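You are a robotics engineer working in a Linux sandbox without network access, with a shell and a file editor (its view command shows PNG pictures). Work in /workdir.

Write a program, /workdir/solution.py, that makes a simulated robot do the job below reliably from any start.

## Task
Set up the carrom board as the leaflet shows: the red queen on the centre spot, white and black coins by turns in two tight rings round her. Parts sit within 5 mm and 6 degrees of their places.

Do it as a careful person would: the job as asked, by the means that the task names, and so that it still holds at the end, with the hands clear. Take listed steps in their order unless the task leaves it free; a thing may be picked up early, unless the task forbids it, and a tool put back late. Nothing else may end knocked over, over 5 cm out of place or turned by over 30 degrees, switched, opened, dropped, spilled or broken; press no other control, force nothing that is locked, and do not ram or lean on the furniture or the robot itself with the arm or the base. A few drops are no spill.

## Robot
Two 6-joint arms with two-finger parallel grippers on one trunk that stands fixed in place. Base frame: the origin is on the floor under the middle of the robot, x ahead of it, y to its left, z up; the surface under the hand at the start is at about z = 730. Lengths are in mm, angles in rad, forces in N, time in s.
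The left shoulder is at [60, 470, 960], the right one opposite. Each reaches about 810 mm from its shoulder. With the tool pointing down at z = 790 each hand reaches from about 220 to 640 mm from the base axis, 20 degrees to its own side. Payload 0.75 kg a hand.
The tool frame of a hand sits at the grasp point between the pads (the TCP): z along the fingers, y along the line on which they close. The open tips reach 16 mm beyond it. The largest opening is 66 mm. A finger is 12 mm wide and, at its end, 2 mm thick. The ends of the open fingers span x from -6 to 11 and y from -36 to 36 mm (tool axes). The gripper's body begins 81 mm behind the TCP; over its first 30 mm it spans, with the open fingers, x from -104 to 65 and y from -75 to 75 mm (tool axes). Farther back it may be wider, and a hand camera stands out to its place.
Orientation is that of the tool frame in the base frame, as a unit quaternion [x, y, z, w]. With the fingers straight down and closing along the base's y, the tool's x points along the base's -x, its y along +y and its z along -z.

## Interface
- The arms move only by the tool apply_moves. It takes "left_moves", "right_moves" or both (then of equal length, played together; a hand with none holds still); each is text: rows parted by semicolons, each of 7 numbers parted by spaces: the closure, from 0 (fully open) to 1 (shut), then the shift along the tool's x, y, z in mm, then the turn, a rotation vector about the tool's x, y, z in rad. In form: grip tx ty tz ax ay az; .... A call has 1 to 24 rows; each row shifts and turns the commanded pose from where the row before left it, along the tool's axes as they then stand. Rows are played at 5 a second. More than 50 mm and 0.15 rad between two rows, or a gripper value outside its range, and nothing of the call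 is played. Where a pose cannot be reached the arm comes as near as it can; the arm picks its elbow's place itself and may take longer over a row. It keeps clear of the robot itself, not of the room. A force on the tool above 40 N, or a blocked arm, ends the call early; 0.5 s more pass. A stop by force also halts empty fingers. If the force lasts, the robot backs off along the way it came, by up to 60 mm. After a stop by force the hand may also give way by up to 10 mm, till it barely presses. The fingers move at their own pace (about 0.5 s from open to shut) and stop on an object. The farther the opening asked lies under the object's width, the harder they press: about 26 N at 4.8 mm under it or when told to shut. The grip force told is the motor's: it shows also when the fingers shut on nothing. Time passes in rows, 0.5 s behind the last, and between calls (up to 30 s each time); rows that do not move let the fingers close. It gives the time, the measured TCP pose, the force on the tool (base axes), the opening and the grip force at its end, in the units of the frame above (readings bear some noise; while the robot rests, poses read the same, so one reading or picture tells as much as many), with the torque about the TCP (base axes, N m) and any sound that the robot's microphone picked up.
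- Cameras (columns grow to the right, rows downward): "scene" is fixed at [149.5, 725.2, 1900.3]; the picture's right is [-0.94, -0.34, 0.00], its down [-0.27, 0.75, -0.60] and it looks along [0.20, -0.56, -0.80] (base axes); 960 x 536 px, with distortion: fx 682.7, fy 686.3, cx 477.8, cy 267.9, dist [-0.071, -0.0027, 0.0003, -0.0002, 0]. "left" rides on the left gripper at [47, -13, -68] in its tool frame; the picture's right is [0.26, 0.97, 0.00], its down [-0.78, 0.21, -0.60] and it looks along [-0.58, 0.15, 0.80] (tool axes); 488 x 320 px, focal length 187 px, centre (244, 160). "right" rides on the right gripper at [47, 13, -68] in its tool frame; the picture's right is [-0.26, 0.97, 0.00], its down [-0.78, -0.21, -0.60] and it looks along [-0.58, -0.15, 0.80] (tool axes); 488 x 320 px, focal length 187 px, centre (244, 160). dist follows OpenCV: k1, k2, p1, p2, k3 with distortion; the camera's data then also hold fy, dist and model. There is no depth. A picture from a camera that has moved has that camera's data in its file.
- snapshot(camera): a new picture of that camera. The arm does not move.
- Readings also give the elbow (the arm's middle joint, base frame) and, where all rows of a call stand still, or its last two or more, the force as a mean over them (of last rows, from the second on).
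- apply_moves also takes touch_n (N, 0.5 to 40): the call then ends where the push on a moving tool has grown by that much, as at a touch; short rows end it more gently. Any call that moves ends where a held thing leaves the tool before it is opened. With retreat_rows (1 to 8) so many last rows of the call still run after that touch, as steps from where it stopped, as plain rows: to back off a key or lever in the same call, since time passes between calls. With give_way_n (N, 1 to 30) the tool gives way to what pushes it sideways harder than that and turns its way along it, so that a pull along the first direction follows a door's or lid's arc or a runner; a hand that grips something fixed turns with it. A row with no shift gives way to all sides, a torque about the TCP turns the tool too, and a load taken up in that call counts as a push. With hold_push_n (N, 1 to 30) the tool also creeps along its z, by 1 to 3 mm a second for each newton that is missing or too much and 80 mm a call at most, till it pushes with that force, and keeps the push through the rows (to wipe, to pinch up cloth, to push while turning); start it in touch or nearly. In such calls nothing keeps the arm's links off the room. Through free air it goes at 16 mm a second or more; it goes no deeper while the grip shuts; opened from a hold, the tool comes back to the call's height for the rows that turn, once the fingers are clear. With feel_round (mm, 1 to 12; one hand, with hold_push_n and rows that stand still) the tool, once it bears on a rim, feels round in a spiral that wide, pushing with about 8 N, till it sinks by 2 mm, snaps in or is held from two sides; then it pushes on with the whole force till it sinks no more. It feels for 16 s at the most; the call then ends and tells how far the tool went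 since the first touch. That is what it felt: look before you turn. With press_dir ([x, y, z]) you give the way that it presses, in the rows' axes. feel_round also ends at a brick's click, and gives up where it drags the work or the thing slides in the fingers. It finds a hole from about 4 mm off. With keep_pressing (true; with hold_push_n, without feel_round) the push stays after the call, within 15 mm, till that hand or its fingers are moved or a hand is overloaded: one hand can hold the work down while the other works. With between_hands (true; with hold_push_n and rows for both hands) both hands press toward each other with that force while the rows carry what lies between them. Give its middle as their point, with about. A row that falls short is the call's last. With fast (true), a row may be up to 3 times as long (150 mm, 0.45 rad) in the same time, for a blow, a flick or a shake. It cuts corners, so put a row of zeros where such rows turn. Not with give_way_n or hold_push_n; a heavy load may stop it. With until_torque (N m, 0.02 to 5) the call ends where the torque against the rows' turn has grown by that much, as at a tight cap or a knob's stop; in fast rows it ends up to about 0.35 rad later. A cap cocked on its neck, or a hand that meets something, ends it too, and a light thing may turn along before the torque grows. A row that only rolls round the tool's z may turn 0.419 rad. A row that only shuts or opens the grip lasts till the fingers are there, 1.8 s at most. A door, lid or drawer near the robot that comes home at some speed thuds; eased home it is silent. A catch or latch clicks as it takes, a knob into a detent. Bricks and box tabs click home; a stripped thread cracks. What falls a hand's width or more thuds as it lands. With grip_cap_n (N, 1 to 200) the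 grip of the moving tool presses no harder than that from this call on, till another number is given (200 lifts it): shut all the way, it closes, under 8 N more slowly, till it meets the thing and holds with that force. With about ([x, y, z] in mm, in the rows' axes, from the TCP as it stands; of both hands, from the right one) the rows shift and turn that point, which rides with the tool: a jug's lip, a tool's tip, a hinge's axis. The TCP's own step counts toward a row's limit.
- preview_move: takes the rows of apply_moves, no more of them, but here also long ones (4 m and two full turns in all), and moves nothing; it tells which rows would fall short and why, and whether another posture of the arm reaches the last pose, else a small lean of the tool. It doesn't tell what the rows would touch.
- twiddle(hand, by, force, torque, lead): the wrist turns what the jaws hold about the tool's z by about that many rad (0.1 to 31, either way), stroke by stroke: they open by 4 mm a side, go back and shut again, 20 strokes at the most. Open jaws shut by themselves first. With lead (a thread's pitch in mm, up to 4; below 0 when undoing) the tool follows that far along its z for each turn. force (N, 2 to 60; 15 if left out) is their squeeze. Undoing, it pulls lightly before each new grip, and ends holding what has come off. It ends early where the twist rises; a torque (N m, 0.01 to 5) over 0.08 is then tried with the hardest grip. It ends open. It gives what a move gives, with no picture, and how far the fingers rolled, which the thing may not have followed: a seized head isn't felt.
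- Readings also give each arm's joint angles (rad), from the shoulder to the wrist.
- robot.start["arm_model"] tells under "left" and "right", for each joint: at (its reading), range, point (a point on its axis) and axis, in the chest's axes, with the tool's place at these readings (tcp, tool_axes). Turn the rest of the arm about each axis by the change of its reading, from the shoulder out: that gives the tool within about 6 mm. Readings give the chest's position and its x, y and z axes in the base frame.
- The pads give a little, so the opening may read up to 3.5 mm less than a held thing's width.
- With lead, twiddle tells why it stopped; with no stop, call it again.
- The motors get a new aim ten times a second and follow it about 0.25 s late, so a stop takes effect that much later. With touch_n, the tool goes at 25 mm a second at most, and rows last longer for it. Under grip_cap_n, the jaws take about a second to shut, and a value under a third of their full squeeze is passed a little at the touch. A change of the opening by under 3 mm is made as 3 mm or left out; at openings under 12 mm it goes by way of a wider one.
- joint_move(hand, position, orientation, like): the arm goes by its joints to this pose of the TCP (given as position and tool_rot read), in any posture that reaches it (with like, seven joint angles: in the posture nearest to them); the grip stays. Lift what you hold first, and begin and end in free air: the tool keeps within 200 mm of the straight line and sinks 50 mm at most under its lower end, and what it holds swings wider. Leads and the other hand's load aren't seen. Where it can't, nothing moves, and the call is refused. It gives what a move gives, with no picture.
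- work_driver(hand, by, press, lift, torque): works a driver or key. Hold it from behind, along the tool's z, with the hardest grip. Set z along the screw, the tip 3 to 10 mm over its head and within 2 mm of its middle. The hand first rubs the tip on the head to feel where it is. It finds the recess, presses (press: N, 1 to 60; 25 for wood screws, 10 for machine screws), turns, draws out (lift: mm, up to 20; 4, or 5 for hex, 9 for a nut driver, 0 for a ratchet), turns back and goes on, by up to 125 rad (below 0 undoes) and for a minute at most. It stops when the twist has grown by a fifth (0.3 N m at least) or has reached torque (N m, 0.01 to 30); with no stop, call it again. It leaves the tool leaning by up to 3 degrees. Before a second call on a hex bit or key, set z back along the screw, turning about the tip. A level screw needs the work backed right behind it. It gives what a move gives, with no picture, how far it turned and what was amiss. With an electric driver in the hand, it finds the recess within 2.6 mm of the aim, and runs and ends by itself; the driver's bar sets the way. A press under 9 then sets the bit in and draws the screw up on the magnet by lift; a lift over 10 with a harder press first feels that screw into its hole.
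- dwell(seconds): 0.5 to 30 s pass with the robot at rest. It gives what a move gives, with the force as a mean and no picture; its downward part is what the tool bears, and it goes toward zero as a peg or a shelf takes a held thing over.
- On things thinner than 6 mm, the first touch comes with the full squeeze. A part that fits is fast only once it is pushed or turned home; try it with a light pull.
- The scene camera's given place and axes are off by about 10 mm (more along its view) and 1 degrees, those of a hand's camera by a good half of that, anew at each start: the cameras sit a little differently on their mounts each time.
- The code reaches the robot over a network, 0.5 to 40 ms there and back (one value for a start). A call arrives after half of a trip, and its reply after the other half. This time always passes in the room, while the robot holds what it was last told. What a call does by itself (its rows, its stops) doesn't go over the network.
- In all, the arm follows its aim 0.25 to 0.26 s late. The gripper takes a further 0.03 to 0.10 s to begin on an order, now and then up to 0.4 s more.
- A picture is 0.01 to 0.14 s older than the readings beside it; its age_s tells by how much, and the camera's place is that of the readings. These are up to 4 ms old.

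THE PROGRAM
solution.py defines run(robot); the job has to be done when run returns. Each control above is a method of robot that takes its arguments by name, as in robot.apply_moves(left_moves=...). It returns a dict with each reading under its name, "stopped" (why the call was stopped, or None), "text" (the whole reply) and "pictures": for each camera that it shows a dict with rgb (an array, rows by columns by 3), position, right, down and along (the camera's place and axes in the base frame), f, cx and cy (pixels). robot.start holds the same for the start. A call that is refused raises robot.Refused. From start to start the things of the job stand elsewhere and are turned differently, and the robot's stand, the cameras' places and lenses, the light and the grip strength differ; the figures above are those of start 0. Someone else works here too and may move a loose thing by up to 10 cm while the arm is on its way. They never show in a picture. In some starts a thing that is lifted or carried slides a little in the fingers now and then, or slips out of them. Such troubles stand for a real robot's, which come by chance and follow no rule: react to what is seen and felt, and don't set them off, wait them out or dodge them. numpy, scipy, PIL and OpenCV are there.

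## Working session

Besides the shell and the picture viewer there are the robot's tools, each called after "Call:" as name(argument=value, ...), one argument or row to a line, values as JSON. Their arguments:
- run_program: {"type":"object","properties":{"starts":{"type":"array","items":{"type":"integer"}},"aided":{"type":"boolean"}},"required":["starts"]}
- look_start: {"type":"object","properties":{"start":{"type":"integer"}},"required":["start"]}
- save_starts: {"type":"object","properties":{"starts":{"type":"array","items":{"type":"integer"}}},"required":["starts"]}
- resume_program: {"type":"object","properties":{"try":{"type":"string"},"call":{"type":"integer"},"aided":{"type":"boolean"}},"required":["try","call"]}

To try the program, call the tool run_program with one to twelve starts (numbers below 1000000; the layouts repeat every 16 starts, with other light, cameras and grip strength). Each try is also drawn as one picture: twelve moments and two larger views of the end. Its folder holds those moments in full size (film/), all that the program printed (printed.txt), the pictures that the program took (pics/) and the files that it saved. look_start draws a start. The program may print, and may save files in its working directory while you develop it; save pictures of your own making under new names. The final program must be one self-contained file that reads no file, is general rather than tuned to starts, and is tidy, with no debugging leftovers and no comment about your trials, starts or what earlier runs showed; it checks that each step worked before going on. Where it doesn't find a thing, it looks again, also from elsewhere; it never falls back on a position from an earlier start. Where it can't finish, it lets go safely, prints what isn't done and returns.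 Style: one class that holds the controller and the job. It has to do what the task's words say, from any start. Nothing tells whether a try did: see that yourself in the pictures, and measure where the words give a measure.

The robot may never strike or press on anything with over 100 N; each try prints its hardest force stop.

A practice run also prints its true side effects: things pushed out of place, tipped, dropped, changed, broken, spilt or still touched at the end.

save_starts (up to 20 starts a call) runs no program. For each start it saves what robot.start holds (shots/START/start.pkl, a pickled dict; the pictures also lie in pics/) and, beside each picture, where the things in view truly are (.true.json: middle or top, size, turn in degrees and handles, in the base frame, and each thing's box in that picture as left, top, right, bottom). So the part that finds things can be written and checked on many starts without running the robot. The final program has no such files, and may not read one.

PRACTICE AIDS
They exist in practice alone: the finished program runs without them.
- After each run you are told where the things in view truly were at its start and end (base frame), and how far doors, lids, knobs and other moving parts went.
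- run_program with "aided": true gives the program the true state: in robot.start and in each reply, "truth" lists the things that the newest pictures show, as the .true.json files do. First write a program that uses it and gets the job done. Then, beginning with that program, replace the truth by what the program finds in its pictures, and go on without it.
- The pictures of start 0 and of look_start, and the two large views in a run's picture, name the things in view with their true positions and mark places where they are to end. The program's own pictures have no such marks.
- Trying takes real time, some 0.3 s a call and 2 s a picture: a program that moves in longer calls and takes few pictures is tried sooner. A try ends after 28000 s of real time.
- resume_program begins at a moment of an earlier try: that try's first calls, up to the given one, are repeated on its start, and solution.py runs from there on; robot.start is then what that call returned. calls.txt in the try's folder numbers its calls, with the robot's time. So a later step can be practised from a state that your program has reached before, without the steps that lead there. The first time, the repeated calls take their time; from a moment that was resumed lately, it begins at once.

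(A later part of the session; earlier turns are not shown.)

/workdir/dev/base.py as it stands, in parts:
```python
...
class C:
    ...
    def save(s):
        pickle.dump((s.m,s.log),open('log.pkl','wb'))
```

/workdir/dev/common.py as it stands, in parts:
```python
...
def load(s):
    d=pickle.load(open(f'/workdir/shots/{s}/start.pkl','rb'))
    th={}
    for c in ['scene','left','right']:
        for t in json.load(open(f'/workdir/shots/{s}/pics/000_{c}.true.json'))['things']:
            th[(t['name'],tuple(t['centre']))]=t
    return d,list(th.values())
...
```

View /workdir/tmp/a.png

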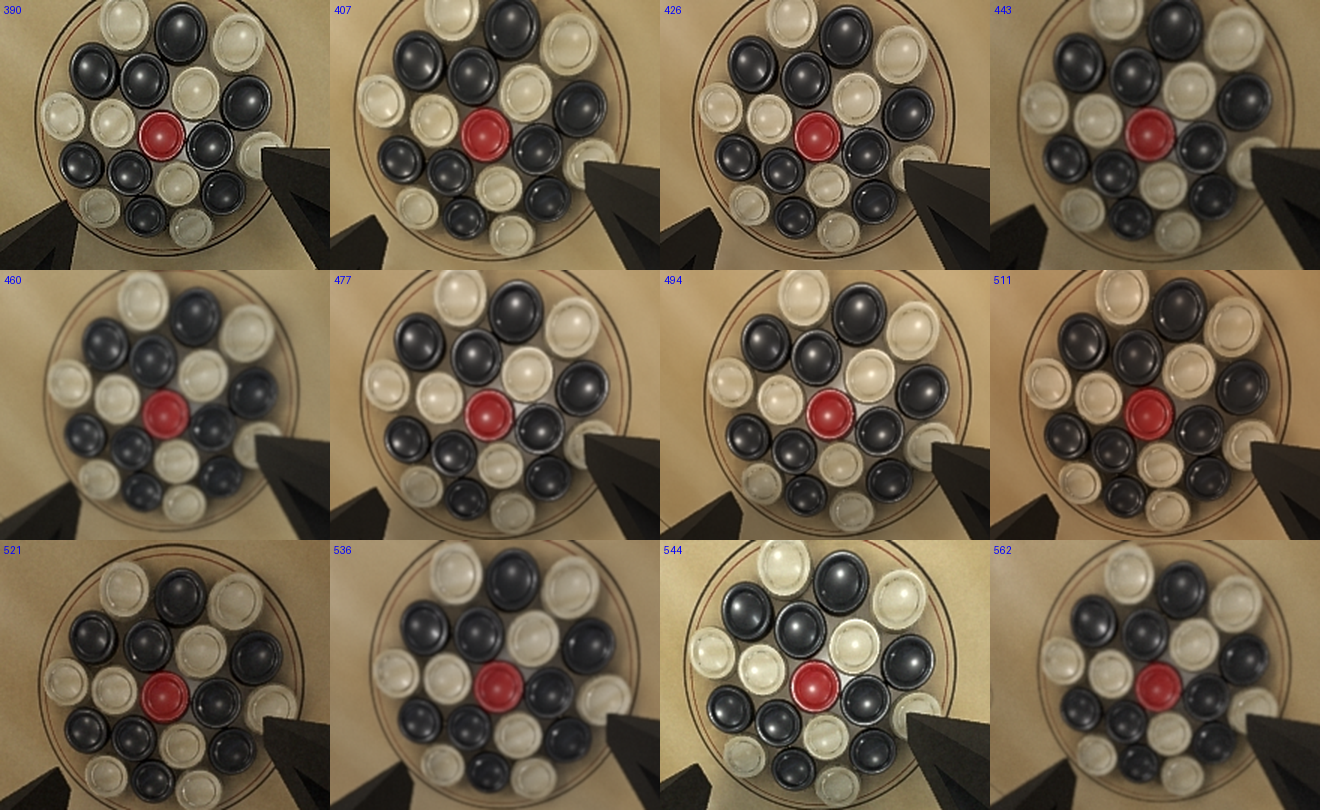

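View /workdir/runs/057_start494/film.png

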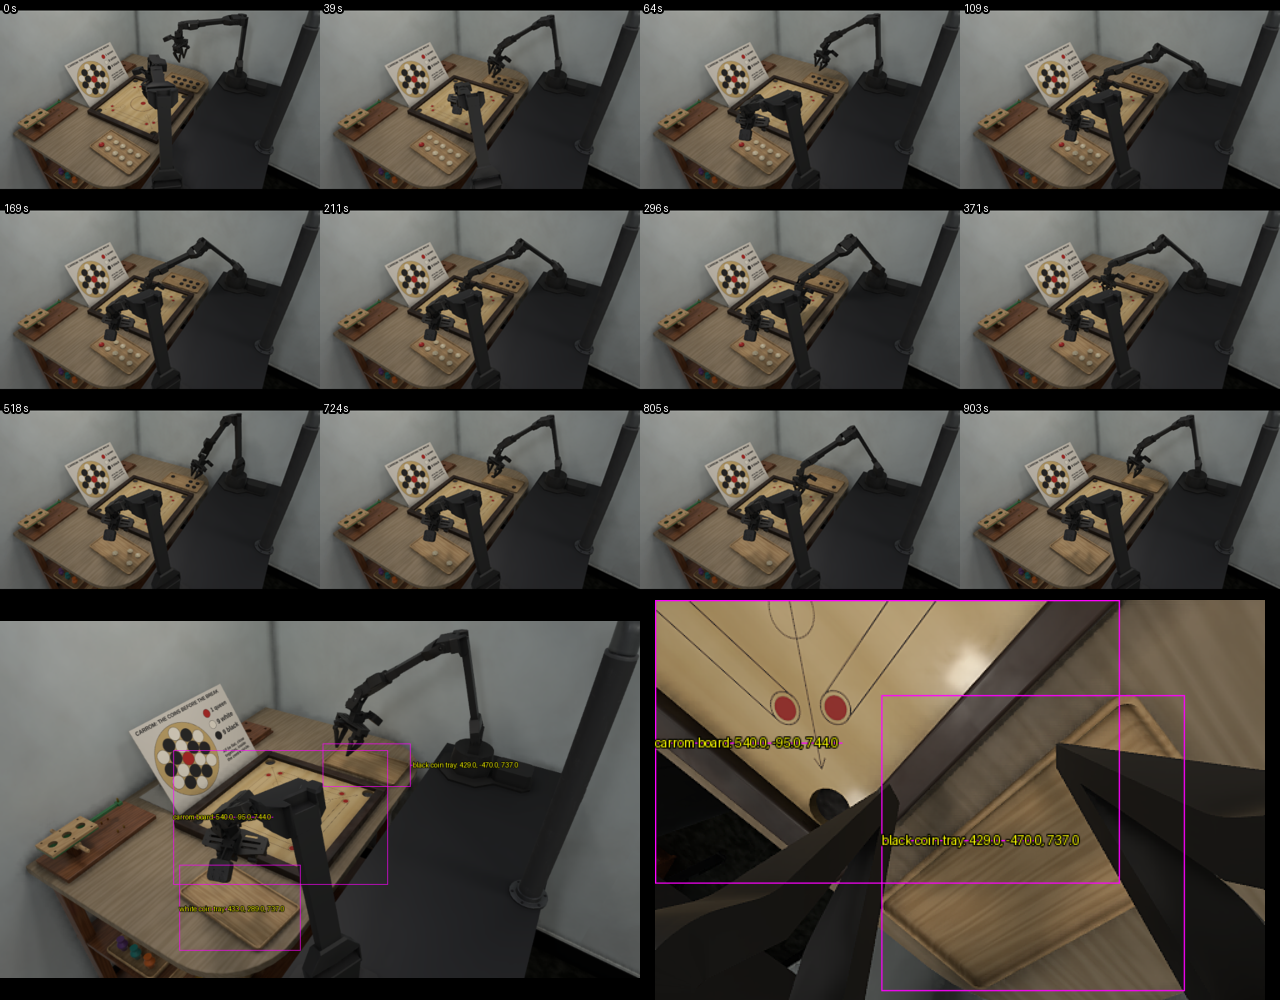

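Call:
run_program(
  starts=[10249,73301,158424,240016,391187,477769,520134,688891,745612,903358],
)

```text
start 10249: the program ran to its end; ended at 977 s after 756 calls; force stops 0; side effects: none; picture: runs/058_start10249/film.png
truly, at the start (base frame, mm): carrom board middle [638.0, -97.0, 744.0], turned -90.0 degrees; red queen middle [664.0, 314.0, 740.0], turned -12.0 degrees; white carrom coin middle [455.0, 295.0, 740.0], turned -12.0 degrees; white carrom coin middle [505.0, 288.0, 740.0], turned -12.0 degrees; white carrom coin middle [556.0, 276.0, 740.0], turned -12.0 degrees; white carrom coin middle [603.0, 268.0, 740.0], turned -12.0 degrees; white carrom coin middle [654.0, 253.0, 740.0], turned -12.0 degrees; white carrom coin middle [469.0, 355.0, 740.0], turned -12.0 degrees; white carrom coin middle [519.0, 344.0, 740.0], turned -12.0 degrees; white carrom coin middle [566.0, 332.0, 740.0], turned -12.0 degrees; white carrom coin middle [617.0, 324.0, 740.0], turned -12.0 degrees; black carrom coin middle [452.0, -516.0, 740.0], turned 8.0 degrees; black carrom coin middle [603.0, -489.0, 740.0], turned 8.0 degrees; black carrom coin middle [652.0, -484.0, 740.0], turned 8.0 degrees; black carrom coin middle [447.0, -458.0, 740.0], turned 8.0 degrees; black carrom coin middle [494.0, -447.0, 740.0], turned 8.0 degrees
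truly, at the end (base frame, mm): carrom board middle [640.0, -95.0, 744.0], turned -90.0 degrees; red queen middle [640.0, -96.0, 748.0], turned -60.0 degrees; white carrom coin middle [610.0, -149.0, 748.0], turned -21.0 degrees; white carrom coin middle [578.0, -95.0, 748.0], turned -36.0 degrees; white carrom coin middle [673.0, -148.0, 748.0], turned -31.0 degrees; white carrom coin middle [624.0, -122.0, 748.0], turned -38.0 degrees; black carrom coin middle [656.0, -122.0, 748.0], turned 30.0 degrees; black carrom coin middle [609.0, -96.0, 748.0], turned 35.0 degrees; black carrom coin middle [688.0, -122.0, 748.0], turned 28.0 degrees; black carrom coin middle [593.0, -122.0, 748.0], turned 23.0 degrees; black carrom coin middle [641.0, -148.0, 748.0], turned 23.0 degrees; black carrom coin middle [594.0, -70.0, 748.0], turned 25.0 degrees; white coin tray middle [561.0, 304.0, 737.0], turned -13.0 degrees; black coin tray middle [549.0, -469.0, 737.0], turned 8.0 degrees
Beginning anew: a black coin is no longer where it was seen.
The board is set up; no coin is more than 1.8 mm off.

start 73301: the program ran to its end; ended at 881 s after 689 calls; force stops 0; side effects: none; picture: runs/058_start73301/film.png
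truly, at the start (base frame, mm): carrom board middle [540.0, -89.0, 744.0], turned -89.0 degrees; red queen middle [559.0, 295.0, 740.0], turned -5.0 degrees; white carrom coin middle [353.0, 250.0, 740.0], turned -5.0 degrees; white carrom coin middle [403.0, 249.0, 740.0], turned -5.0 degrees; white carrom coin middle [456.0, 244.0, 740.0], turned -5.0 degrees; white carrom coin middle [503.0, 242.0, 740.0], turned -5.0 degrees; white carrom coin middle [556.0, 234.0, 740.0], turned -5.0 degrees; white carrom coin middle [359.0, 311.0, 740.0], turned -5.0 degrees; white carrom coin middle [411.0, 306.0, 740.0], turned -5.0 degrees; white carrom coin middle [459.0, 301.0, 740.0], turned -5.0 degrees; white carrom coin middle [510.0, 299.0, 740.0], turned -5.0 degrees; black carrom coin middle [324.0, -482.0, 740.0], turned -2.0 degrees; black carrom coin middle [379.0, -482.0, 740.0], turned -2.0 degrees; black carrom coin middle [429.0, -483.0, 740.0], turned -2.0 degrees; black carrom coin middle [477.0, -482.0, 740.0], turned -2.0 degrees; black carrom coin middle [526.0, -485.0, 740.0], turned -2.0 degrees
truly, at the end (base frame, mm): carrom board middle [541.0, -89.0, 744.0], turned -89.0 degrees; red queen middle [541.0, -88.0, 748.0], turned -49.0 degrees; white carrom coin middle [510.0, -143.0, 748.0], turned -13.0 degrees; white carrom coin middle [479.0, -89.0, 748.0], turned -24.0 degrees; white carrom coin middle [573.0, -88.0, 748.0], turned -36.0 degrees; white carrom coin middle [510.0, -36.0, 748.0], turned -38.0 degrees; white carrom coin middle [572.0, -35.0, 748.0], turned -40.0 degrees; white carrom coin middle [573.0, -142.0, 748.0], turned -24.0 degrees; white carrom coin middle [526.0, -116.0, 748.0], turned -41.0 degrees; white carrom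 coin middle [527.0, -62.0, 748.0], turned -38.0 degrees; white carrom coin middle [604.0, -88.0, 748.0], turned -46.0 degrees; black carrom coin middle [496.0, -117.0, 748.0], turned -7.0 degrees; black carrom coin middle [511.0, -89.0, 748.0], turned 8.0 degrees; black carrom coin middle [494.0, -62.0, 748.0], turned 10.0 degrees; black carrom coin middle [557.0, -62.0, 748.0], turned 16.0 degrees; black carrom coin middle [588.0, -62.0, 748.0], turned 23.0 degrees
The board is set up; no coin is more than 2.3 mm off.

start 158424: the program ran to its end; ended at 905 s after 692 calls; force stops 0; side effects: none; picture: runs/058_start158424/film.png
truly, at the start (base frame, mm): carrom board middle [588.0, -147.0, 744.0], turned -90.0 degrees; red queen middle [594.0, 253.0, 740.0], turned -6.0 degrees; white carrom coin middle [388.0, 210.0, 740.0], turned -6.0 degrees; white carrom coin middle [438.0, 209.0, 740.0], turned -6.0 degrees; white carrom coin middle [491.0, 203.0, 740.0], turned -6.0 degrees; white carrom coin middle [538.0, 201.0, 740.0], turned -6.0 degrees; white carrom coin middle [591.0, 192.0, 740.0], turned -6.0 degrees; white carrom coin middle [395.0, 271.0, 740.0], turned -6.0 degrees; white carrom coin middle [446.0, 266.0, 740.0], turned -6.0 degrees; white carrom coin middle [494.0, 260.0, 740.0], turned -6.0 degrees; white carrom coin middle [546.0, 258.0, 740.0], turned -6.0 degrees; black carrom coin middle [373.0, -541.0, 740.0], turned 2.0 degrees; black carrom coin middle [428.0, -537.0, 740.0], turned 2.0 degrees; black carrom coin middle [478.0, -535.0, 740.0], turned 2.0 degrees; black carrom coin middle [526.0, -531.0, 740.0], turned 2.0 degrees; black carrom coin middle [575.0, -531.0, 740.0], turned 2.0 degrees
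truly, at the end (base frame, mm): carrom board middle [589.0, -146.0, 744.0], turned -90.0 degrees; red queen middle [589.0, -146.0, 748.0], turned -43.0 degrees; white carrom coin middle [560.0, -199.0, 748.0], turned -11.0 degrees; white carrom coin middle [575.0, -173.0, 748.0], turned -15.0 degrees; white carrom coin middle [619.0, -145.0, 748.0], turned -24.0 degrees; white carrom coin middle [650.0, -146.0, 748.0], turned -39.0 degrees; white carrom coin middle [620.0, -91.0, 748.0], turned -44.0 degrees; white carrom coin middle [528.0, -146.0, 748.0], turned -15.0 degrees; white carrom coin middle [574.0, -120.0, 748.0], turned -21.0 degrees; white carrom coin middle [559.0, -92.0, 748.0], turned -32.0 degrees; white carrom coin middle [620.0, -200.0, 748.0], turned -39.0 degrees; black carrom coin middle [590.0, -199.0, 748.0], turned 23.0 degrees; black carrom coin middle [558.0, -146.0, 748.0], turned 20.0 degrees; black carrom coin middle [636.0, -172.0, 748.0], turned 30.0 degrees; black carrom coin middle [590.0, -93.0, 748.0], turned 35.0 degrees; black carrom coin middle [634.0, -119.0, 748.0], turned 37.0 degrees
The board is set up; no coin is more than 2.1 mm off.

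start 240016: the program ran to its end; ended at 922 s after 716 calls; force stops 0; side effects: none; picture: runs/058_start240016/film.png
truly, at the start (base frame, mm): carrom board middle [539.0, -110.0, 744.0], turned -90.0 degrees; red queen middle [526.0, 281.0, 740.0], turned -3.0 degrees; white carrom coin middle [322.0, 228.0, 740.0], turned -3.0 degrees; white carrom coin middle [372.0, 230.0, 740.0], turned -3.0 degrees; white carrom coin middle [425.0, 226.0, 740.0], turned -3.0 degrees; white carrom coin middle [472.0, 226.0, 740.0], turned -3.0 degrees; white carrom coin middle [526.0, 220.0, 740.0], turned -3.0 degrees; white carrom coin middle [326.0, 289.0, 740.0], turned -3.0 degrees; white carrom coin middle [378.0, 287.0, 740.0], turned -3.0 degrees; white carrom coin middle [426.0, 283.0, 740.0], turned -3.0 degrees; white carrom coin middle [477.0, 283.0, 740.0], turned -3.0 degrees; black carrom coin middle [331.0, -532.0, 740.0], turned 6.0 degrees; black carrom coin middle [384.0, -524.0, 740.0], turned 6.0 degrees; black carrom coin middle [434.0, -518.0, 740.0], turned 6.0 degrees; black carrom coin middle [482.0, -511.0, 740.0], turned 6.0 degrees; black carrom coin middle [531.0, -507.0, 740.0], turned 6.0 degrees
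truly, at the end (base frame, mm): carrom board middle [540.0, -109.0, 744.0], turned -90.0 degrees; red queen middle [541.0, -107.0, 748.0], turned -40.0 degrees; white carrom coin middle [510.0, -163.0, 748.0], turned -5.0 degrees; white carrom coin middle [479.0, -108.0, 748.0], turned -16.0 degrees; white carrom coin middle [572.0, -109.0, 748.0], turned -24.0 degrees; white carrom coin middle [510.0, -55.0, 748.0], turned -44.0 degrees; white carrom coin middle [570.0, -55.0, 748.0], turned -45.0 degrees; white carrom coin middle [573.0, -163.0, 748.0], turned -8.0 degrees; white carrom coin middle [526.0, -135.0, 748.0], turned -20.0 degrees; white carrom coin middle [526.0, -81.0, 748.0], turned -46.0 degrees; white carrom coin middle [602.0, -108.0, 748.0], turned -39.0 degrees; black carrom coin middle [543.0, -163.0, 748.0], turned 14.0 degrees; black carrom coin middle [511.0, -108.0, 748.0], turned 23.0 degrees; black carrom coin middle [587.0, -135.0, 748.0], turned 18.0 degrees; black carrom coin middle [540.0, -55.0, 748.0], turned 31.0 degrees; black carrom coin middle [587.0, -81.0, 748.0], turned 33.0 degrees
Beginning anew: a black coin is no longer where it was seen.
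The board is set up; no coin is more than 2.5 mm off.

start 391187: the program ran to its end; ended at 914 s after 721 calls; force stops 0; side effects: none; picture: runs/058_start391187/film.png
truly, at the start (base frame, mm): carrom board middle [538.0, -97.0, 744.0], turned -90.0 degrees; red queen middle [550.0, 295.0, 740.0], turned -3.0 degrees; white carrom coin middle [345.0, 243.0, 740.0], turned -3.0 degrees; white carrom coin middle [396.0, 244.0, 740.0], turned -3.0 degrees; white carrom coin middle [449.0, 240.0, 740.0], turned -3.0 degrees; white carrom coin middle [496.0, 240.0, 740.0], turned -3.0 degrees; white carrom coin middle [549.0, 234.0, 740.0], turned -3.0 degrees; white carrom coin middle [350.0, 304.0, 740.0], turned -3.0 degrees; white carrom coin middle [402.0, 301.0, 740.0], turned -3.0 degrees; white carrom coin middle [450.0, 297.0, 740.0], turned -3.0 degrees; white carrom coin middle [501.0, 297.0, 740.0], turned -3.0 degrees; black carrom coin middle [327.0, -482.0, 740.0], turned -1.0 degrees; black carrom coin middle [381.0, -481.0, 740.0], turned -1.0 degrees; black carrom coin middle [431.0, -481.0, 740.0], turned -1.0 degrees; black carrom coin middle [479.0, -480.0, 740.0], turned -1.0 degrees; black carrom coin middle [529.0, -483.0, 740.0], turned -1.0 degrees
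truly, at the end (base frame, mm): carrom board middle [539.0, -96.0, 744.0], turned -90.0 degrees; red queen middle [539.0, -96.0, 748.0], turned -41.0 degrees; white carrom coin middle [570.0, -150.0, 748.0], turned -6.0 degrees; white carrom coin middle [509.0, -152.0, 748.0], turned -16.0 degrees; white carrom coin middle [523.0, -70.0, 748.0], turned -27.0 degrees; white carrom coin middle [601.0, -96.0, 748.0], turned -36.0 degrees; white carrom coin middle [570.0, -44.0, 748.0], turned -42.0 degrees; white carrom coin middle [477.0, -97.0, 748.0], turned -12.0 degrees; white carrom coin middle [523.0, -123.0, 748.0], turned -23.0 degrees; white carrom coin middle [570.0, -96.0, 748.0], turned -37.0 degrees; white carrom coin middle [509.0, -44.0, 748.0], turned -39.0 degrees; black carrom coin middle [555.0, -122.0, 748.0], turned -4.0 degrees; black carrom coin middle [540.0, -150.0, 748.0], turned 7.0 degrees; black carrom coin middle [493.0, -123.0, 748.0], turned 12.0 degrees; black carrom coin middle [555.0, -70.0, 748.0], turned 21.0 degrees; black carrom coin middle [585.0, -69.0, 748.0], turned 24.0 degrees
Beginning anew: a white coin is no longer where it was seen.
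The board is set up; no coin is more than 1.7 mm off.

start 477769: the program ran to its end; ended at 1172 s after 891 calls; force stops 0; side effects: none; picture: runs/058_start477769/film.png
truly, at the start (base frame, mm): carrom board middle [638.0, -97.0, 744.0], turned -90.0 degrees; red queen middle [665.0, 313.0, 740.0], turned -12.0 degrees; white carrom coin middle [455.0, 295.0, 740.0], turned -12.0 degrees; white carrom coin middle [505.0, 288.0, 740.0], turned -12.0 degrees; white carrom coin middle [556.0, 275.0, 740.0], turned -12.0 degrees; white carrom coin middle [603.0, 267.0, 740.0], turned -12.0 degrees; white carrom coin middle [654.0, 253.0, 740.0], turned -12.0 degrees; white carrom coin middle [469.0, 355.0, 740.0], turned -12.0 degrees; white carrom coin middle [519.0, 343.0, 740.0], turned -12.0 degrees; white carrom coin middle [566.0, 332.0, 740.0], turned -12.0 degrees; white carrom coin middle [617.0, 324.0, 740.0], turned -12.0 degrees; black carrom coin middle [452.0, -516.0, 740.0], turned 8.0 degrees; black carrom coin middle [506.0, -506.0, 740.0], turned 8.0 degrees; black carrom coin middle [555.0, -498.0, 740.0], turned 8.0 degrees; black carrom coin middle [602.0, -489.0, 740.0], turned 8.0 degrees; black carrom coin middle [652.0, -484.0, 740.0], turned 8.0 degrees
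truly, at the end (base frame, mm): carrom board middle [640.0, -96.0, 744.0], turned -90.0 degrees; red queen middle [641.0, -97.0, 748.0], turned -58.0 degrees; white carrom coin middle [540.0, 116.0, 757.0], turned 8.0 degrees; white carrom coin middle [577.0, -97.0, 748.0], turned -29.0 degrees; white carrom coin middle [624.0, -70.0, 748.0], turned -39.0 degrees; white carrom coin middle [607.0, -42.0, 748.0], turned -40.0 degrees; white carrom coin middle [671.0, -43.0, 748.0], turned -59.0 degrees; white carrom coin middle [670.0, -149.0, 748.0], turned -25.0 degrees; white carrom coin middle [625.0, -122.0, 748.0], turned -37.0 degrees; white carrom coin middle [672.0, -97.0, 748.0], turned -49.0 degrees; white carrom coin middle [702.0, -95.0, 748.0], turned -66.0 degrees; black carrom coin middle [608.0, -96.0, 748.0], turned 33.0 degrees; black carrom coin middle [687.0, -125.0, 748.0], turned 19.0 degrees; black carrom coin middle [640.0, -150.0, 748.0], turned 38.0 degrees; black carrom coin middle [687.0, -69.0, 748.0], turned 17.0 degrees; black carrom coin middle [592.0, -123.0, 748.0], turned 47.0 degrees
Beginning anew: a red coin is no longer where it was seen.
Beginning anew: the left arm: stopped in row 13 (left hand): the held thing left the tool; the commanded pose is now the measured one.
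Giving up: a white coin was not found.
Not done: the white coin at [-31. -53.] mm from the centre spot.

start 520134: the program ran to its end; ended at 922 s after 706 calls; force stops 0; side effects: none; picture: runs/058_start520134/film.png
truly, at the start (base frame, mm): carrom board middle [590.0, -82.0, 744.0], turned -90.0 degrees; red queen middle [609.0, 306.0, 740.0], turned 0.0 degrees; white carrom coin middle [408.0, 244.0, 740.0], turned 0.0 degrees; white carrom coin middle [458.0, 248.0, 740.0], turned 0.0 degrees; white carrom coin middle [511.0, 246.0, 740.0], turned 0.0 degrees; white carrom coin middle [558.0, 249.0, 740.0], turned 0.0 degrees; white carrom coin middle [612.0, 246.0, 740.0], turned 0.0 degrees; white carrom coin middle [409.0, 305.0, 740.0], turned 0.0 degrees; white carrom coin middle [461.0, 305.0, 740.0], turned 0.0 degrees; white carrom coin middle [509.0, 304.0, 740.0], turned 0.0 degrees; white carrom coin middle [561.0, 307.0, 740.0], turned 0.0 degrees; black carrom coin middle [399.0, -514.0, 740.0], turned 8.0 degrees; black carrom coin middle [453.0, -504.0, 740.0], turned 8.0 degrees; black carrom coin middle [502.0, -496.0, 740.0], turned 8.0 degrees; black carrom coin middle [549.0, -487.0, 740.0], turned 8.0 degrees; black carrom coin middle [598.0, -482.0, 740.0], turned 8.0 degrees
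truly, at the end (base frame, mm): carrom board middle [590.0, -81.0, 744.0], turned -90.0 degrees; red queen middle [592.0, -82.0, 748.0], turned -39.0 degrees; white carrom coin middle [529.0, -83.0, 748.0], turned -12.0 degrees; white carrom coin middle [623.0, -81.0, 748.0], turned -10.0 degrees; white carrom coin middle [561.0, -29.0, 748.0], turned -22.0 degrees; white carrom coin middle [653.0, -83.0, 748.0], turned -44.0 degrees; white carrom coin middle [623.0, -134.0, 748.0], turned -40.0 degrees; white carrom coin middle [576.0, -108.0, 748.0], turned -12.0 degrees; white carrom coin middle [576.0, -55.0, 748.0], turned -22.0 degrees; white carrom coin middle [560.0, -135.0, 748.0], turned -23.0 degrees; white carrom coin middle [621.0, -29.0, 748.0], turned -38.0 degrees; black carrom coin middle [606.0, -108.0, 748.0], turned 27.0 degrees; black carrom coin middle [546.0, -55.0, 748.0], turned 29.0 degrees; black carrom coin middle [590.0, -135.0, 748.0], turned 35.0 degrees; black carrom coin middle [591.0, -27.0, 748.0], turned 33.0 degrees; black carrom coin middle [639.0, -55.0, 748.0], turned 33.0 degrees
The board is set up; no coin is more than 1.9 mm off.

start 688891: the program ran to its end; ended at 882 s after 695 calls; force stops 0; side effects: none; picture: runs/058_start688891/film.png
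truly, at the start (base frame, mm): carrom board middle [538.0, -147.0, 744.0], turned -90.0 degrees; red queen middle [532.0, 255.0, 740.0], turned -8.0 degrees; white carrom coin middle [324.0, 219.0, 740.0], turned -8.0 degrees; white carrom coin middle [374.0, 217.0, 740.0], turned -8.0 degrees; white carrom coin middle [427.0, 208.0, 740.0], turned -8.0 degrees; white carrom coin middle [474.0, 204.0, 740.0], turned -8.0 degrees; white carrom coin middle [527.0, 194.0, 740.0], turned -8.0 degrees; white carrom coin middle [333.0, 280.0, 740.0], turned -8.0 degrees; white carrom coin middle [385.0, 273.0, 740.0], turned -8.0 degrees; white carrom coin middle [432.0, 266.0, 740.0], turned -8.0 degrees; white carrom coin middle [484.0, 262.0, 740.0], turned -8.0 degrees; black carrom coin middle [339.0, -553.0, 740.0], turned 1.0 degrees; black carrom coin middle [394.0, -550.0, 740.0], turned 1.0 degrees; black carrom coin middle [444.0, -549.0, 740.0], turned 1.0 degrees; black carrom coin middle [492.0, -546.0, 740.0], turned 1.0 degrees; black carrom coin middle [341.0, -495.0, 740.0], turned 1.0 degrees
truly, at the end (base frame, mm): carrom board middle [539.0, -146.0, 744.0], turned -90.0 degrees; red queen middle [540.0, -146.0, 748.0], turned -46.0 degrees; white carrom coin middle [478.0, -147.0, 748.0], turned -11.0 degrees; white carrom coin middle [524.0, -120.0, 748.0], turned -24.0 degrees; white carrom coin middle [510.0, -201.0, 748.0], turned -34.0 degrees; white carrom coin middle [570.0, -200.0, 748.0], turned -40.0 degrees; white carrom coin middle [569.0, -93.0, 748.0], turned -46.0 degrees; white carrom coin middle [524.0, -173.0, 748.0], turned -15.0 degrees; white carrom coin middle [572.0, -146.0, 748.0], turned -27.0 degrees; white carrom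 coin middle [508.0, -92.0, 748.0], turned -43.0 degrees; white carrom coin middle [601.0, -147.0, 748.0], turned -41.0 degrees; black carrom coin middle [540.0, -200.0, 748.0], turned 23.0 degrees; black carrom coin middle [508.0, -147.0, 748.0], turned 24.0 degrees; black carrom coin middle [585.0, -174.0, 748.0], turned 24.0 degrees; black carrom coin middle [539.0, -91.0, 748.0], turned 28.0 degrees; black carrom coin middle [585.0, -119.0, 748.0], turned 36.0 degrees
The board is set up; no coin is more than 2.0 mm off.

start 745612: the program ran to its end; ended at 922 s after 731 calls; force stops 0; side effects: none; picture: runs/058_start745612/film.png
truly, at the start (base frame, mm): carrom board middle [539.0, -99.0, 744.0], turned -92.0 degrees; red queen middle [556.0, 311.0, 740.0], turned -4.0 degrees; white carrom coin middle [351.0, 262.0, 740.0], turned -4.0 degrees; white carrom coin middle [401.0, 263.0, 740.0], turned -4.0 degrees; white carrom coin middle [454.0, 258.0, 740.0], turned -4.0 degrees; white carrom coin middle [501.0, 257.0, 740.0], turned -4.0 degrees; white carrom coin middle [555.0, 250.0, 740.0], turned -4.0 degrees; white carrom coin middle [356.0, 323.0, 740.0], turned -4.0 degrees; white carrom coin middle [408.0, 320.0, 740.0], turned -4.0 degrees; white carrom coin middle [456.0, 315.0, 740.0], turned -4.0 degrees; white carrom coin middle [507.0, 315.0, 740.0], turned -4.0 degrees; black carrom coin middle [353.0, -524.0, 740.0], turned 4.0 degrees; black carrom coin middle [407.0, -518.0, 740.0], turned 4.0 degrees; black carrom coin middle [457.0, -514.0, 740.0], turned 4.0 degrees; black carrom coin middle [505.0, -508.0, 740.0], turned 4.0 degrees; black carrom coin middle [554.0, -507.0, 740.0], turned 4.0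 degrees
truly, at the end (base frame, mm): carrom board middle [542.0, -97.0, 744.0], turned -92.0 degrees; red queen middle [542.0, -97.0, 748.0], turned -46.0 degrees; white carrom coin middle [570.0, -152.0, 748.0], turned -13.0 degrees; white carrom coin middle [525.0, -123.0, 748.0], turned -24.0 degrees; white carrom coin middle [512.0, -43.0, 748.0], turned -26.0 degrees; white carrom coin middle [508.0, -149.0, 748.0], turned -40.0 degrees; white carrom coin middle [575.0, -45.0, 748.0], turned -45.0 degrees; white carrom coin middle [480.0, -95.0, 748.0], turned -12.0 degrees; white carrom coin middle [527.0, -70.0, 748.0], turned -25.0 degrees; white carrom coin middle [573.0, -99.0, 748.0], turned -41.0 degrees; white carrom coin middle [603.0, -100.0, 748.0], turned -41.0 degrees; black carrom coin middle [540.0, -150.0, 748.0], turned 9.0 degrees; black carrom coin middle [497.0, -69.0, 748.0], turned 20.0 degrees; black carrom coin middle [556.0, -124.0, 748.0], turned 21.0 degrees; black carrom coin middle [544.0, -42.0, 748.0], turned 25.0 degrees; black carrom coin middle [589.0, -72.0, 748.0], turned 35.0 degrees
The board is set up; no coin is more than 1.8 mm off.

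start 903358: the program ran to its end; ended at 913 s after 690 calls; force stops 0; side effects: none; picture: runs/058_start903358/film.png
truly, at the start (base frame, mm): carrom board middle [538.0, -97.0, 744.0], turned -90.0 degrees; red queen middle [535.0, 307.0, 740.0], turned -7.0 degrees; white carrom coin middle [328.0, 270.0, 740.0], turned -7.0 degrees; white carrom coin middle [378.0, 268.0, 740.0], turned -7.0 degrees; white carrom coin middle [430.0, 260.0, 740.0], turned -7.0 degrees; white carrom coin middle [478.0, 256.0, 740.0], turned -7.0 degrees; white carrom coin middle [530.0, 247.0, 740.0], turned -7.0 degrees; white carrom coin middle [336.0, 331.0, 740.0], turned -7.0 degrees; white carrom coin middle [388.0, 324.0, 740.0], turned -7.0 degrees; white carrom coin middle [436.0, 317.0, 740.0], turned -7.0 degrees; white carrom coin middle [487.0, 314.0, 740.0], turned -7.0 degrees; black carrom coin middle [323.0, -498.0, 740.0], turned -1.0 degrees; black carrom coin middle [377.0, -496.0, 740.0], turned -1.0 degrees; black carrom coin middle [427.0, -497.0, 740.0], turned -1.0 degrees; black carrom coin middle [475.0, -495.0, 740.0], turned -1.0 degrees; black carrom coin middle [525.0, -498.0, 740.0], turned -1.0 degrees
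truly, at the end (base frame, mm): carrom board middle [540.0, -95.0, 744.0], turned -90.0 degrees; red queen middle [540.0, -95.0, 748.0], turned -47.0 degrees; white carrom coin middle [510.0, -149.0, 748.0], turned -14.0 degrees; white carrom coin middle [479.0, -95.0, 748.0], turned -13.0 degrees; white carrom coin middle [524.0, -69.0, 748.0], turned -39.0 degrees; white carrom coin middle [509.0, -41.0, 748.0], turned -42.0 degrees; white carrom coin middle [570.0, -42.0, 748.0], turned -44.0 degrees; white carrom coin middle [571.0, -148.0, 748.0], turned -21.0 degrees; white carrom coin middle [524.0, -122.0, 748.0], turned -29.0 degrees; white carrom coin middle [571.0, -94.0, 748.0], turned -43.0 degrees; white carrom coin middle [601.0, -95.0, 748.0], turned -44.0 degrees; black carrom coin middle [539.0, -148.0, 748.0], turned -9.0 degrees; black carrom coin middle [556.0, -121.0, 748.0], turned 10.0 degrees; black carrom coin middle [556.0, -68.0, 748.0], turned 9.0 degrees; black carrom coin middle [509.0, -95.0, 748.0], turned 12.0 degrees; black carrom coin middle [585.0, -68.0, 748.0], turned 23.0 degrees
Beginning anew: a white coin is no longer where it was seen.
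The board is set up; no coin is more than 1.5 mm off.
```

```bash
cd /workdir && r=runs/058_start477769; grep -n joint_move $r/calls.txt; ls $r/pics | grep png | tail -100 | tr '\n' ' '; cat $r/pics/$(ls $r/pics | grep json | tail -1); cat src/pic.py
```

```text
1:1 1.8 s joint_move
2:2 3.5 s joint_move
705:705 908.1 s joint_move
706:706 908.9 s joint_move
720_right.png 722_right.png 725_right.png 727_right.png 729_right.png 731_right.png 735_right.png 740_right.png 743_right.png 745_right.png 748_right.png 751_left.png 753_left.png 755_left.png 763_left.png 766_right.png 769_left.png 771_left.png 773_left.png 776_left.png 778_left.png 780_left.png 782_right.png 785_left.png 787_left.png 789_right.png 792_left.png 794_left.png 796_left.png 798_left.png 800_right.png 802_right.png 805_right.png 807_right.png 809_right.png 811_right.png 813_right.png 815_right.png 817_right.png 819_right.png 821_left.png 823_left.png 825_left.png 827_left.png 829_left.png 831_left.png 835_right.png 837_right.png 839_right.png 841_right.png 844_right.png 846_right.png 848_right.png 850_right.png 852_right.png 854_right.png 856_right.png 858_right.png 861_left.png 863_left.png 865_left.png 867_left.png 869_left.png 871_left.png 873_left.png 875_left.png 877_left.png 879_left.png 881_left.png 883_left.png 887_right.png 889_right.png 891_right.png 893_right.png 895_right.png 897_right.png 899_right.png 901_right.png 903_right.png 905_right.png 907_right.png 909_right.png 911_left.png 913_left.png 915_left.png 917_left.png 919_left.png 921_left.png 925_right.png 928_right.png 930_right.png 932_right.png 934_right.png 936_right.png 938_right.png 940_right.png 942_right.png 944_right.png 946_right.png 948_right.png {"position": [740.6, -364.3, 902.2], "right": [0.1928, -0.9625, -0.1904], "down":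 [-0.9496, -0.2319, 0.2106], "along": [-0.2469, 0.1403, -0.9588], "f": 187.3, "cx": 244.0, "cy": 160.0, "age_s": 0.025}import sys,pickle,os,glob
sys.path.insert(0,'/workdir/dev')
exec(open('/workdir/src/p1.py').read()+open('/workdir/src/p2.py').read()+open('/workdir/src/p3.py').read()+open('/workdir/src/p4.py').read())
from sheet import sheet
np.set_printoptions(precision=2,suppress=True,linewidth=180)
def views(run):
    V=pickle.load(open(f'/workdir/runs/{run}/views.pkl','rb'))
    F=sorted([f for f in glob.glob(f'/workdir/runs/{run}/pics/*.png') if '/000_' not in f],key=lambda f:int(os.path.basename(f).split('_')[0]))
    for v,f in zip(V,F): v['file']=f
    return {v['n']:v for v in V if 'file' in v}
def rgb(run,v): return cv2.imread(v['file'])[...,::-1].copy()
def replay(run,v,gains=None):
    c=Carrom.__new__(Carrom);c.gains={v['hand']:np.array(v.get('gains',np.ones(3)) if gains is None else gains,float)};c.marks,c.mark_normals,c.mark_kinds,c.mark_sights=board_marks()
    c.robot=SimpleNamespace(snapshot=lambda camera:{'pictures':{camera:dict(rgb=rgb(run,v),f=v['f'],cx=244,cy=160)}})
    c.camera=lambda h:v['camera'];c.mount=lambda h:v['mount'];c.width=lambda h:v['width'];c.tool=lambda h:v['tool']
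    c.queen_laid=True;c.coins=[SimpleNamespace(kind=k,at=a) for k,a in v['coins']];c.held={v['hand']:v['held']}
    return c,c.picture(v['hand'])
def dots(im,U,col,k,o):
    for u in U:
        cv2.circle(im,tuple(int(x) for x in np.clip((u-o+.5)*k-.5,-9,9999).round()),1 if k>2 else 0,col,-1)
if __name__=='__main__':
    run=sys.argv[1];V=views(run);ims=[];mode=sys.argv[2]
    k,o,sz,cols={'z':(3,np.array([140,20]),(200,170),3),'f':(1,np.array([0,0]),(488,320),4),'m':(2,np.array([110,0]),(260,200),3)}[mode[0]]
    for n in sys.argv[3:]:
        for n in([m for m in V if int(n.split('-')[0])<=m<=int(n.split('-')[-1])]):
            v=V[n];c,view=replay(run,v)
            im=cv2.resize(rgb(run,v)[o[1]:o[1]+sz[1],o[0]:o[0]+sz[0]],None,fx=k,fy=k,interpolation=cv2.INTER_CUBIC)
            if 'o' in mode:
                for kind,g,at,s in v['fits']:
                    if at is not None: dots(im,c.rings(view,at,[14.3])[:,0],{'white':(0,0,255),'black':(255,255,0),'red':(0,255,255)}[kind],k,o)
                if v['on']: dots(im,project(view,view.camera,c.marks),(0,255,0),k,o)
            cv2.putText(im,str(n),(5,im.shape[0]-8),0,0.7,(0,255,255),2);ims.append(im)
    sheet(ims,min(cols,len(ims)))
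```

View /workdir/runs/058_start477769/film.png

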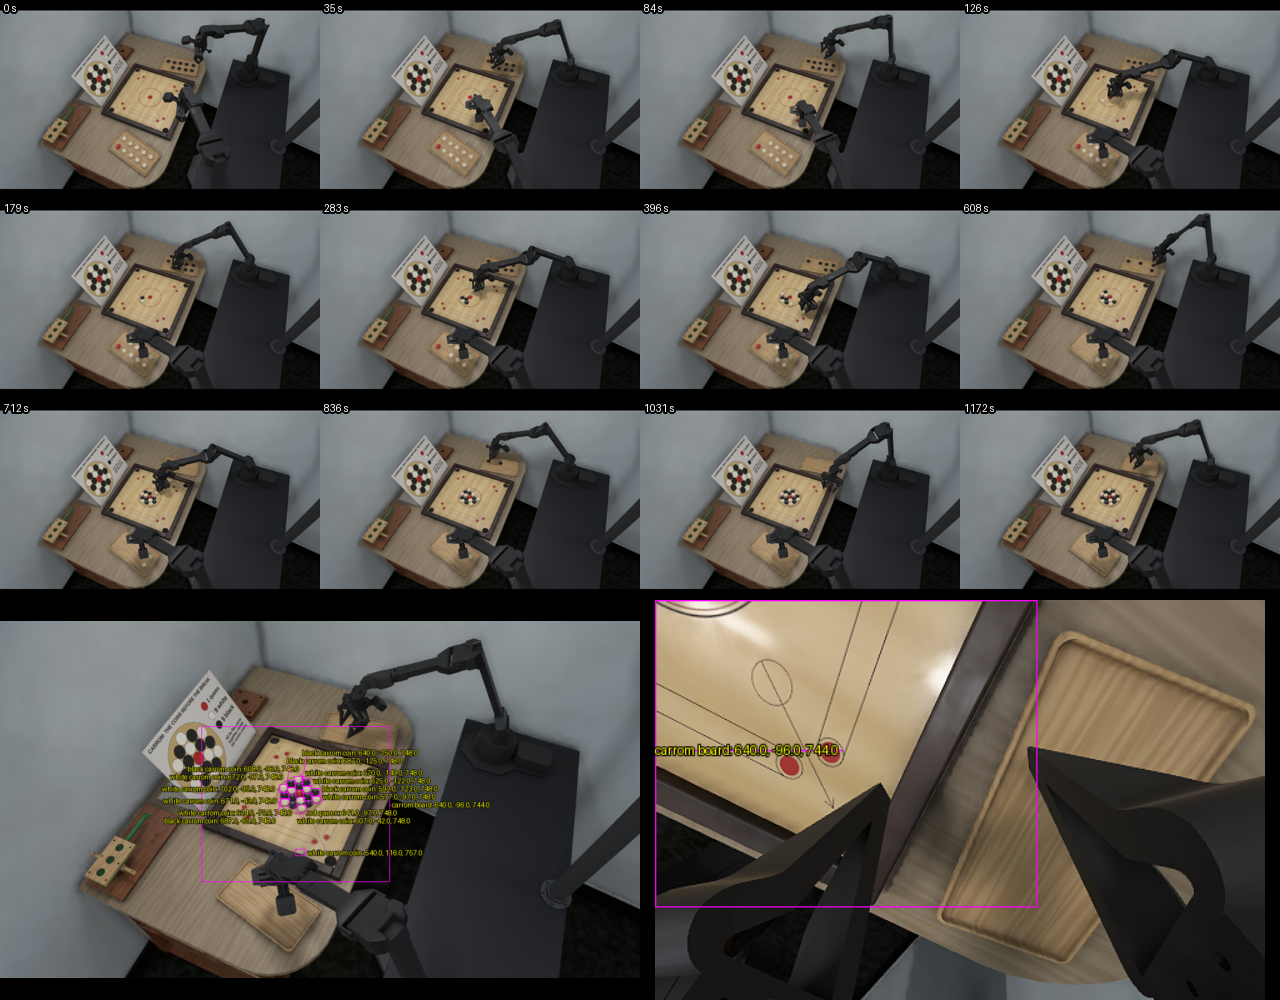

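```bash
cd /workdir && python3 -c "
from PIL import Image, ImageDraw
import json,glob,numpy as np
r='runs/058_start477769/pics/'
P=np.array([540,116,757.])
out=[]
for f in sorted(glob.glob(r+'*_left.json')):
    n=int(f.split('/')[-1].split('_')[0])
    if n<760: continue
    c=json.load(open(f));d=P-c['position'];z=d@c['along'];u=c['f']*(d@c['right'])/z+244;v=c['f']*(d@c['down'])/z+160
    if z>0 and 0<u<488 and -20<v<300 and np.linalg.norm(d)<230: out.append((n,u,v,np.linalg.norm(d),f[:-4]+'png',np.array(c['position'])-[640,-96,744]))
for o in out: print(o[0],round(o[1]),round(o[2]),round(o[3]),o[5].round())
s=Image.new('RGB',(4*366,3*240))
for k,o in enumerate(out[:12]):
    i=Image.open(o[4]).convert('RGB').resize((366,240),Image.LANCZOS);ImageDraw.Draw(i).text((4,4),str(o[0]),fill='cyan');s.paste(i,((k%4)*366,(k//4)*240))
s.save('tmp/a.png')
"
```

```text
763 238 118 197 [-81. 207. 209.]
769 237 119 198 [-81. 205. 210.]
771 239 100 141 [-95. 217. 154.]
773 242 125 143 [-81. 207. 154.]
776 257 138 202 [-52. 209. 209.]
778 156 68 212 [-173.  205.  212.]
821 397 291 230 [ 67. 279. 155.]
823 353 225 205 [ 37. 255. 159.]
825 323 160 168 [-15. 243. 155.]
827 285 95 146 [-74. 243. 154.]
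829 217 31 147 [-130.  241.  154.]
873 257 135 201 [-54. 210. 209.]
875 240 105 141 [-92. 215. 154.]
879 158 68 211 [-172.  203.  212.]
913 354 225 205 [ 37. 256. 159.]
915 325 158 167 [-16. 245. 154.]
917 284 97 146 [-73. 242. 154.]
919 214 29 149 [-134.  241.  155.]
921 113 -19 171 [-191.  239.  155.]
```

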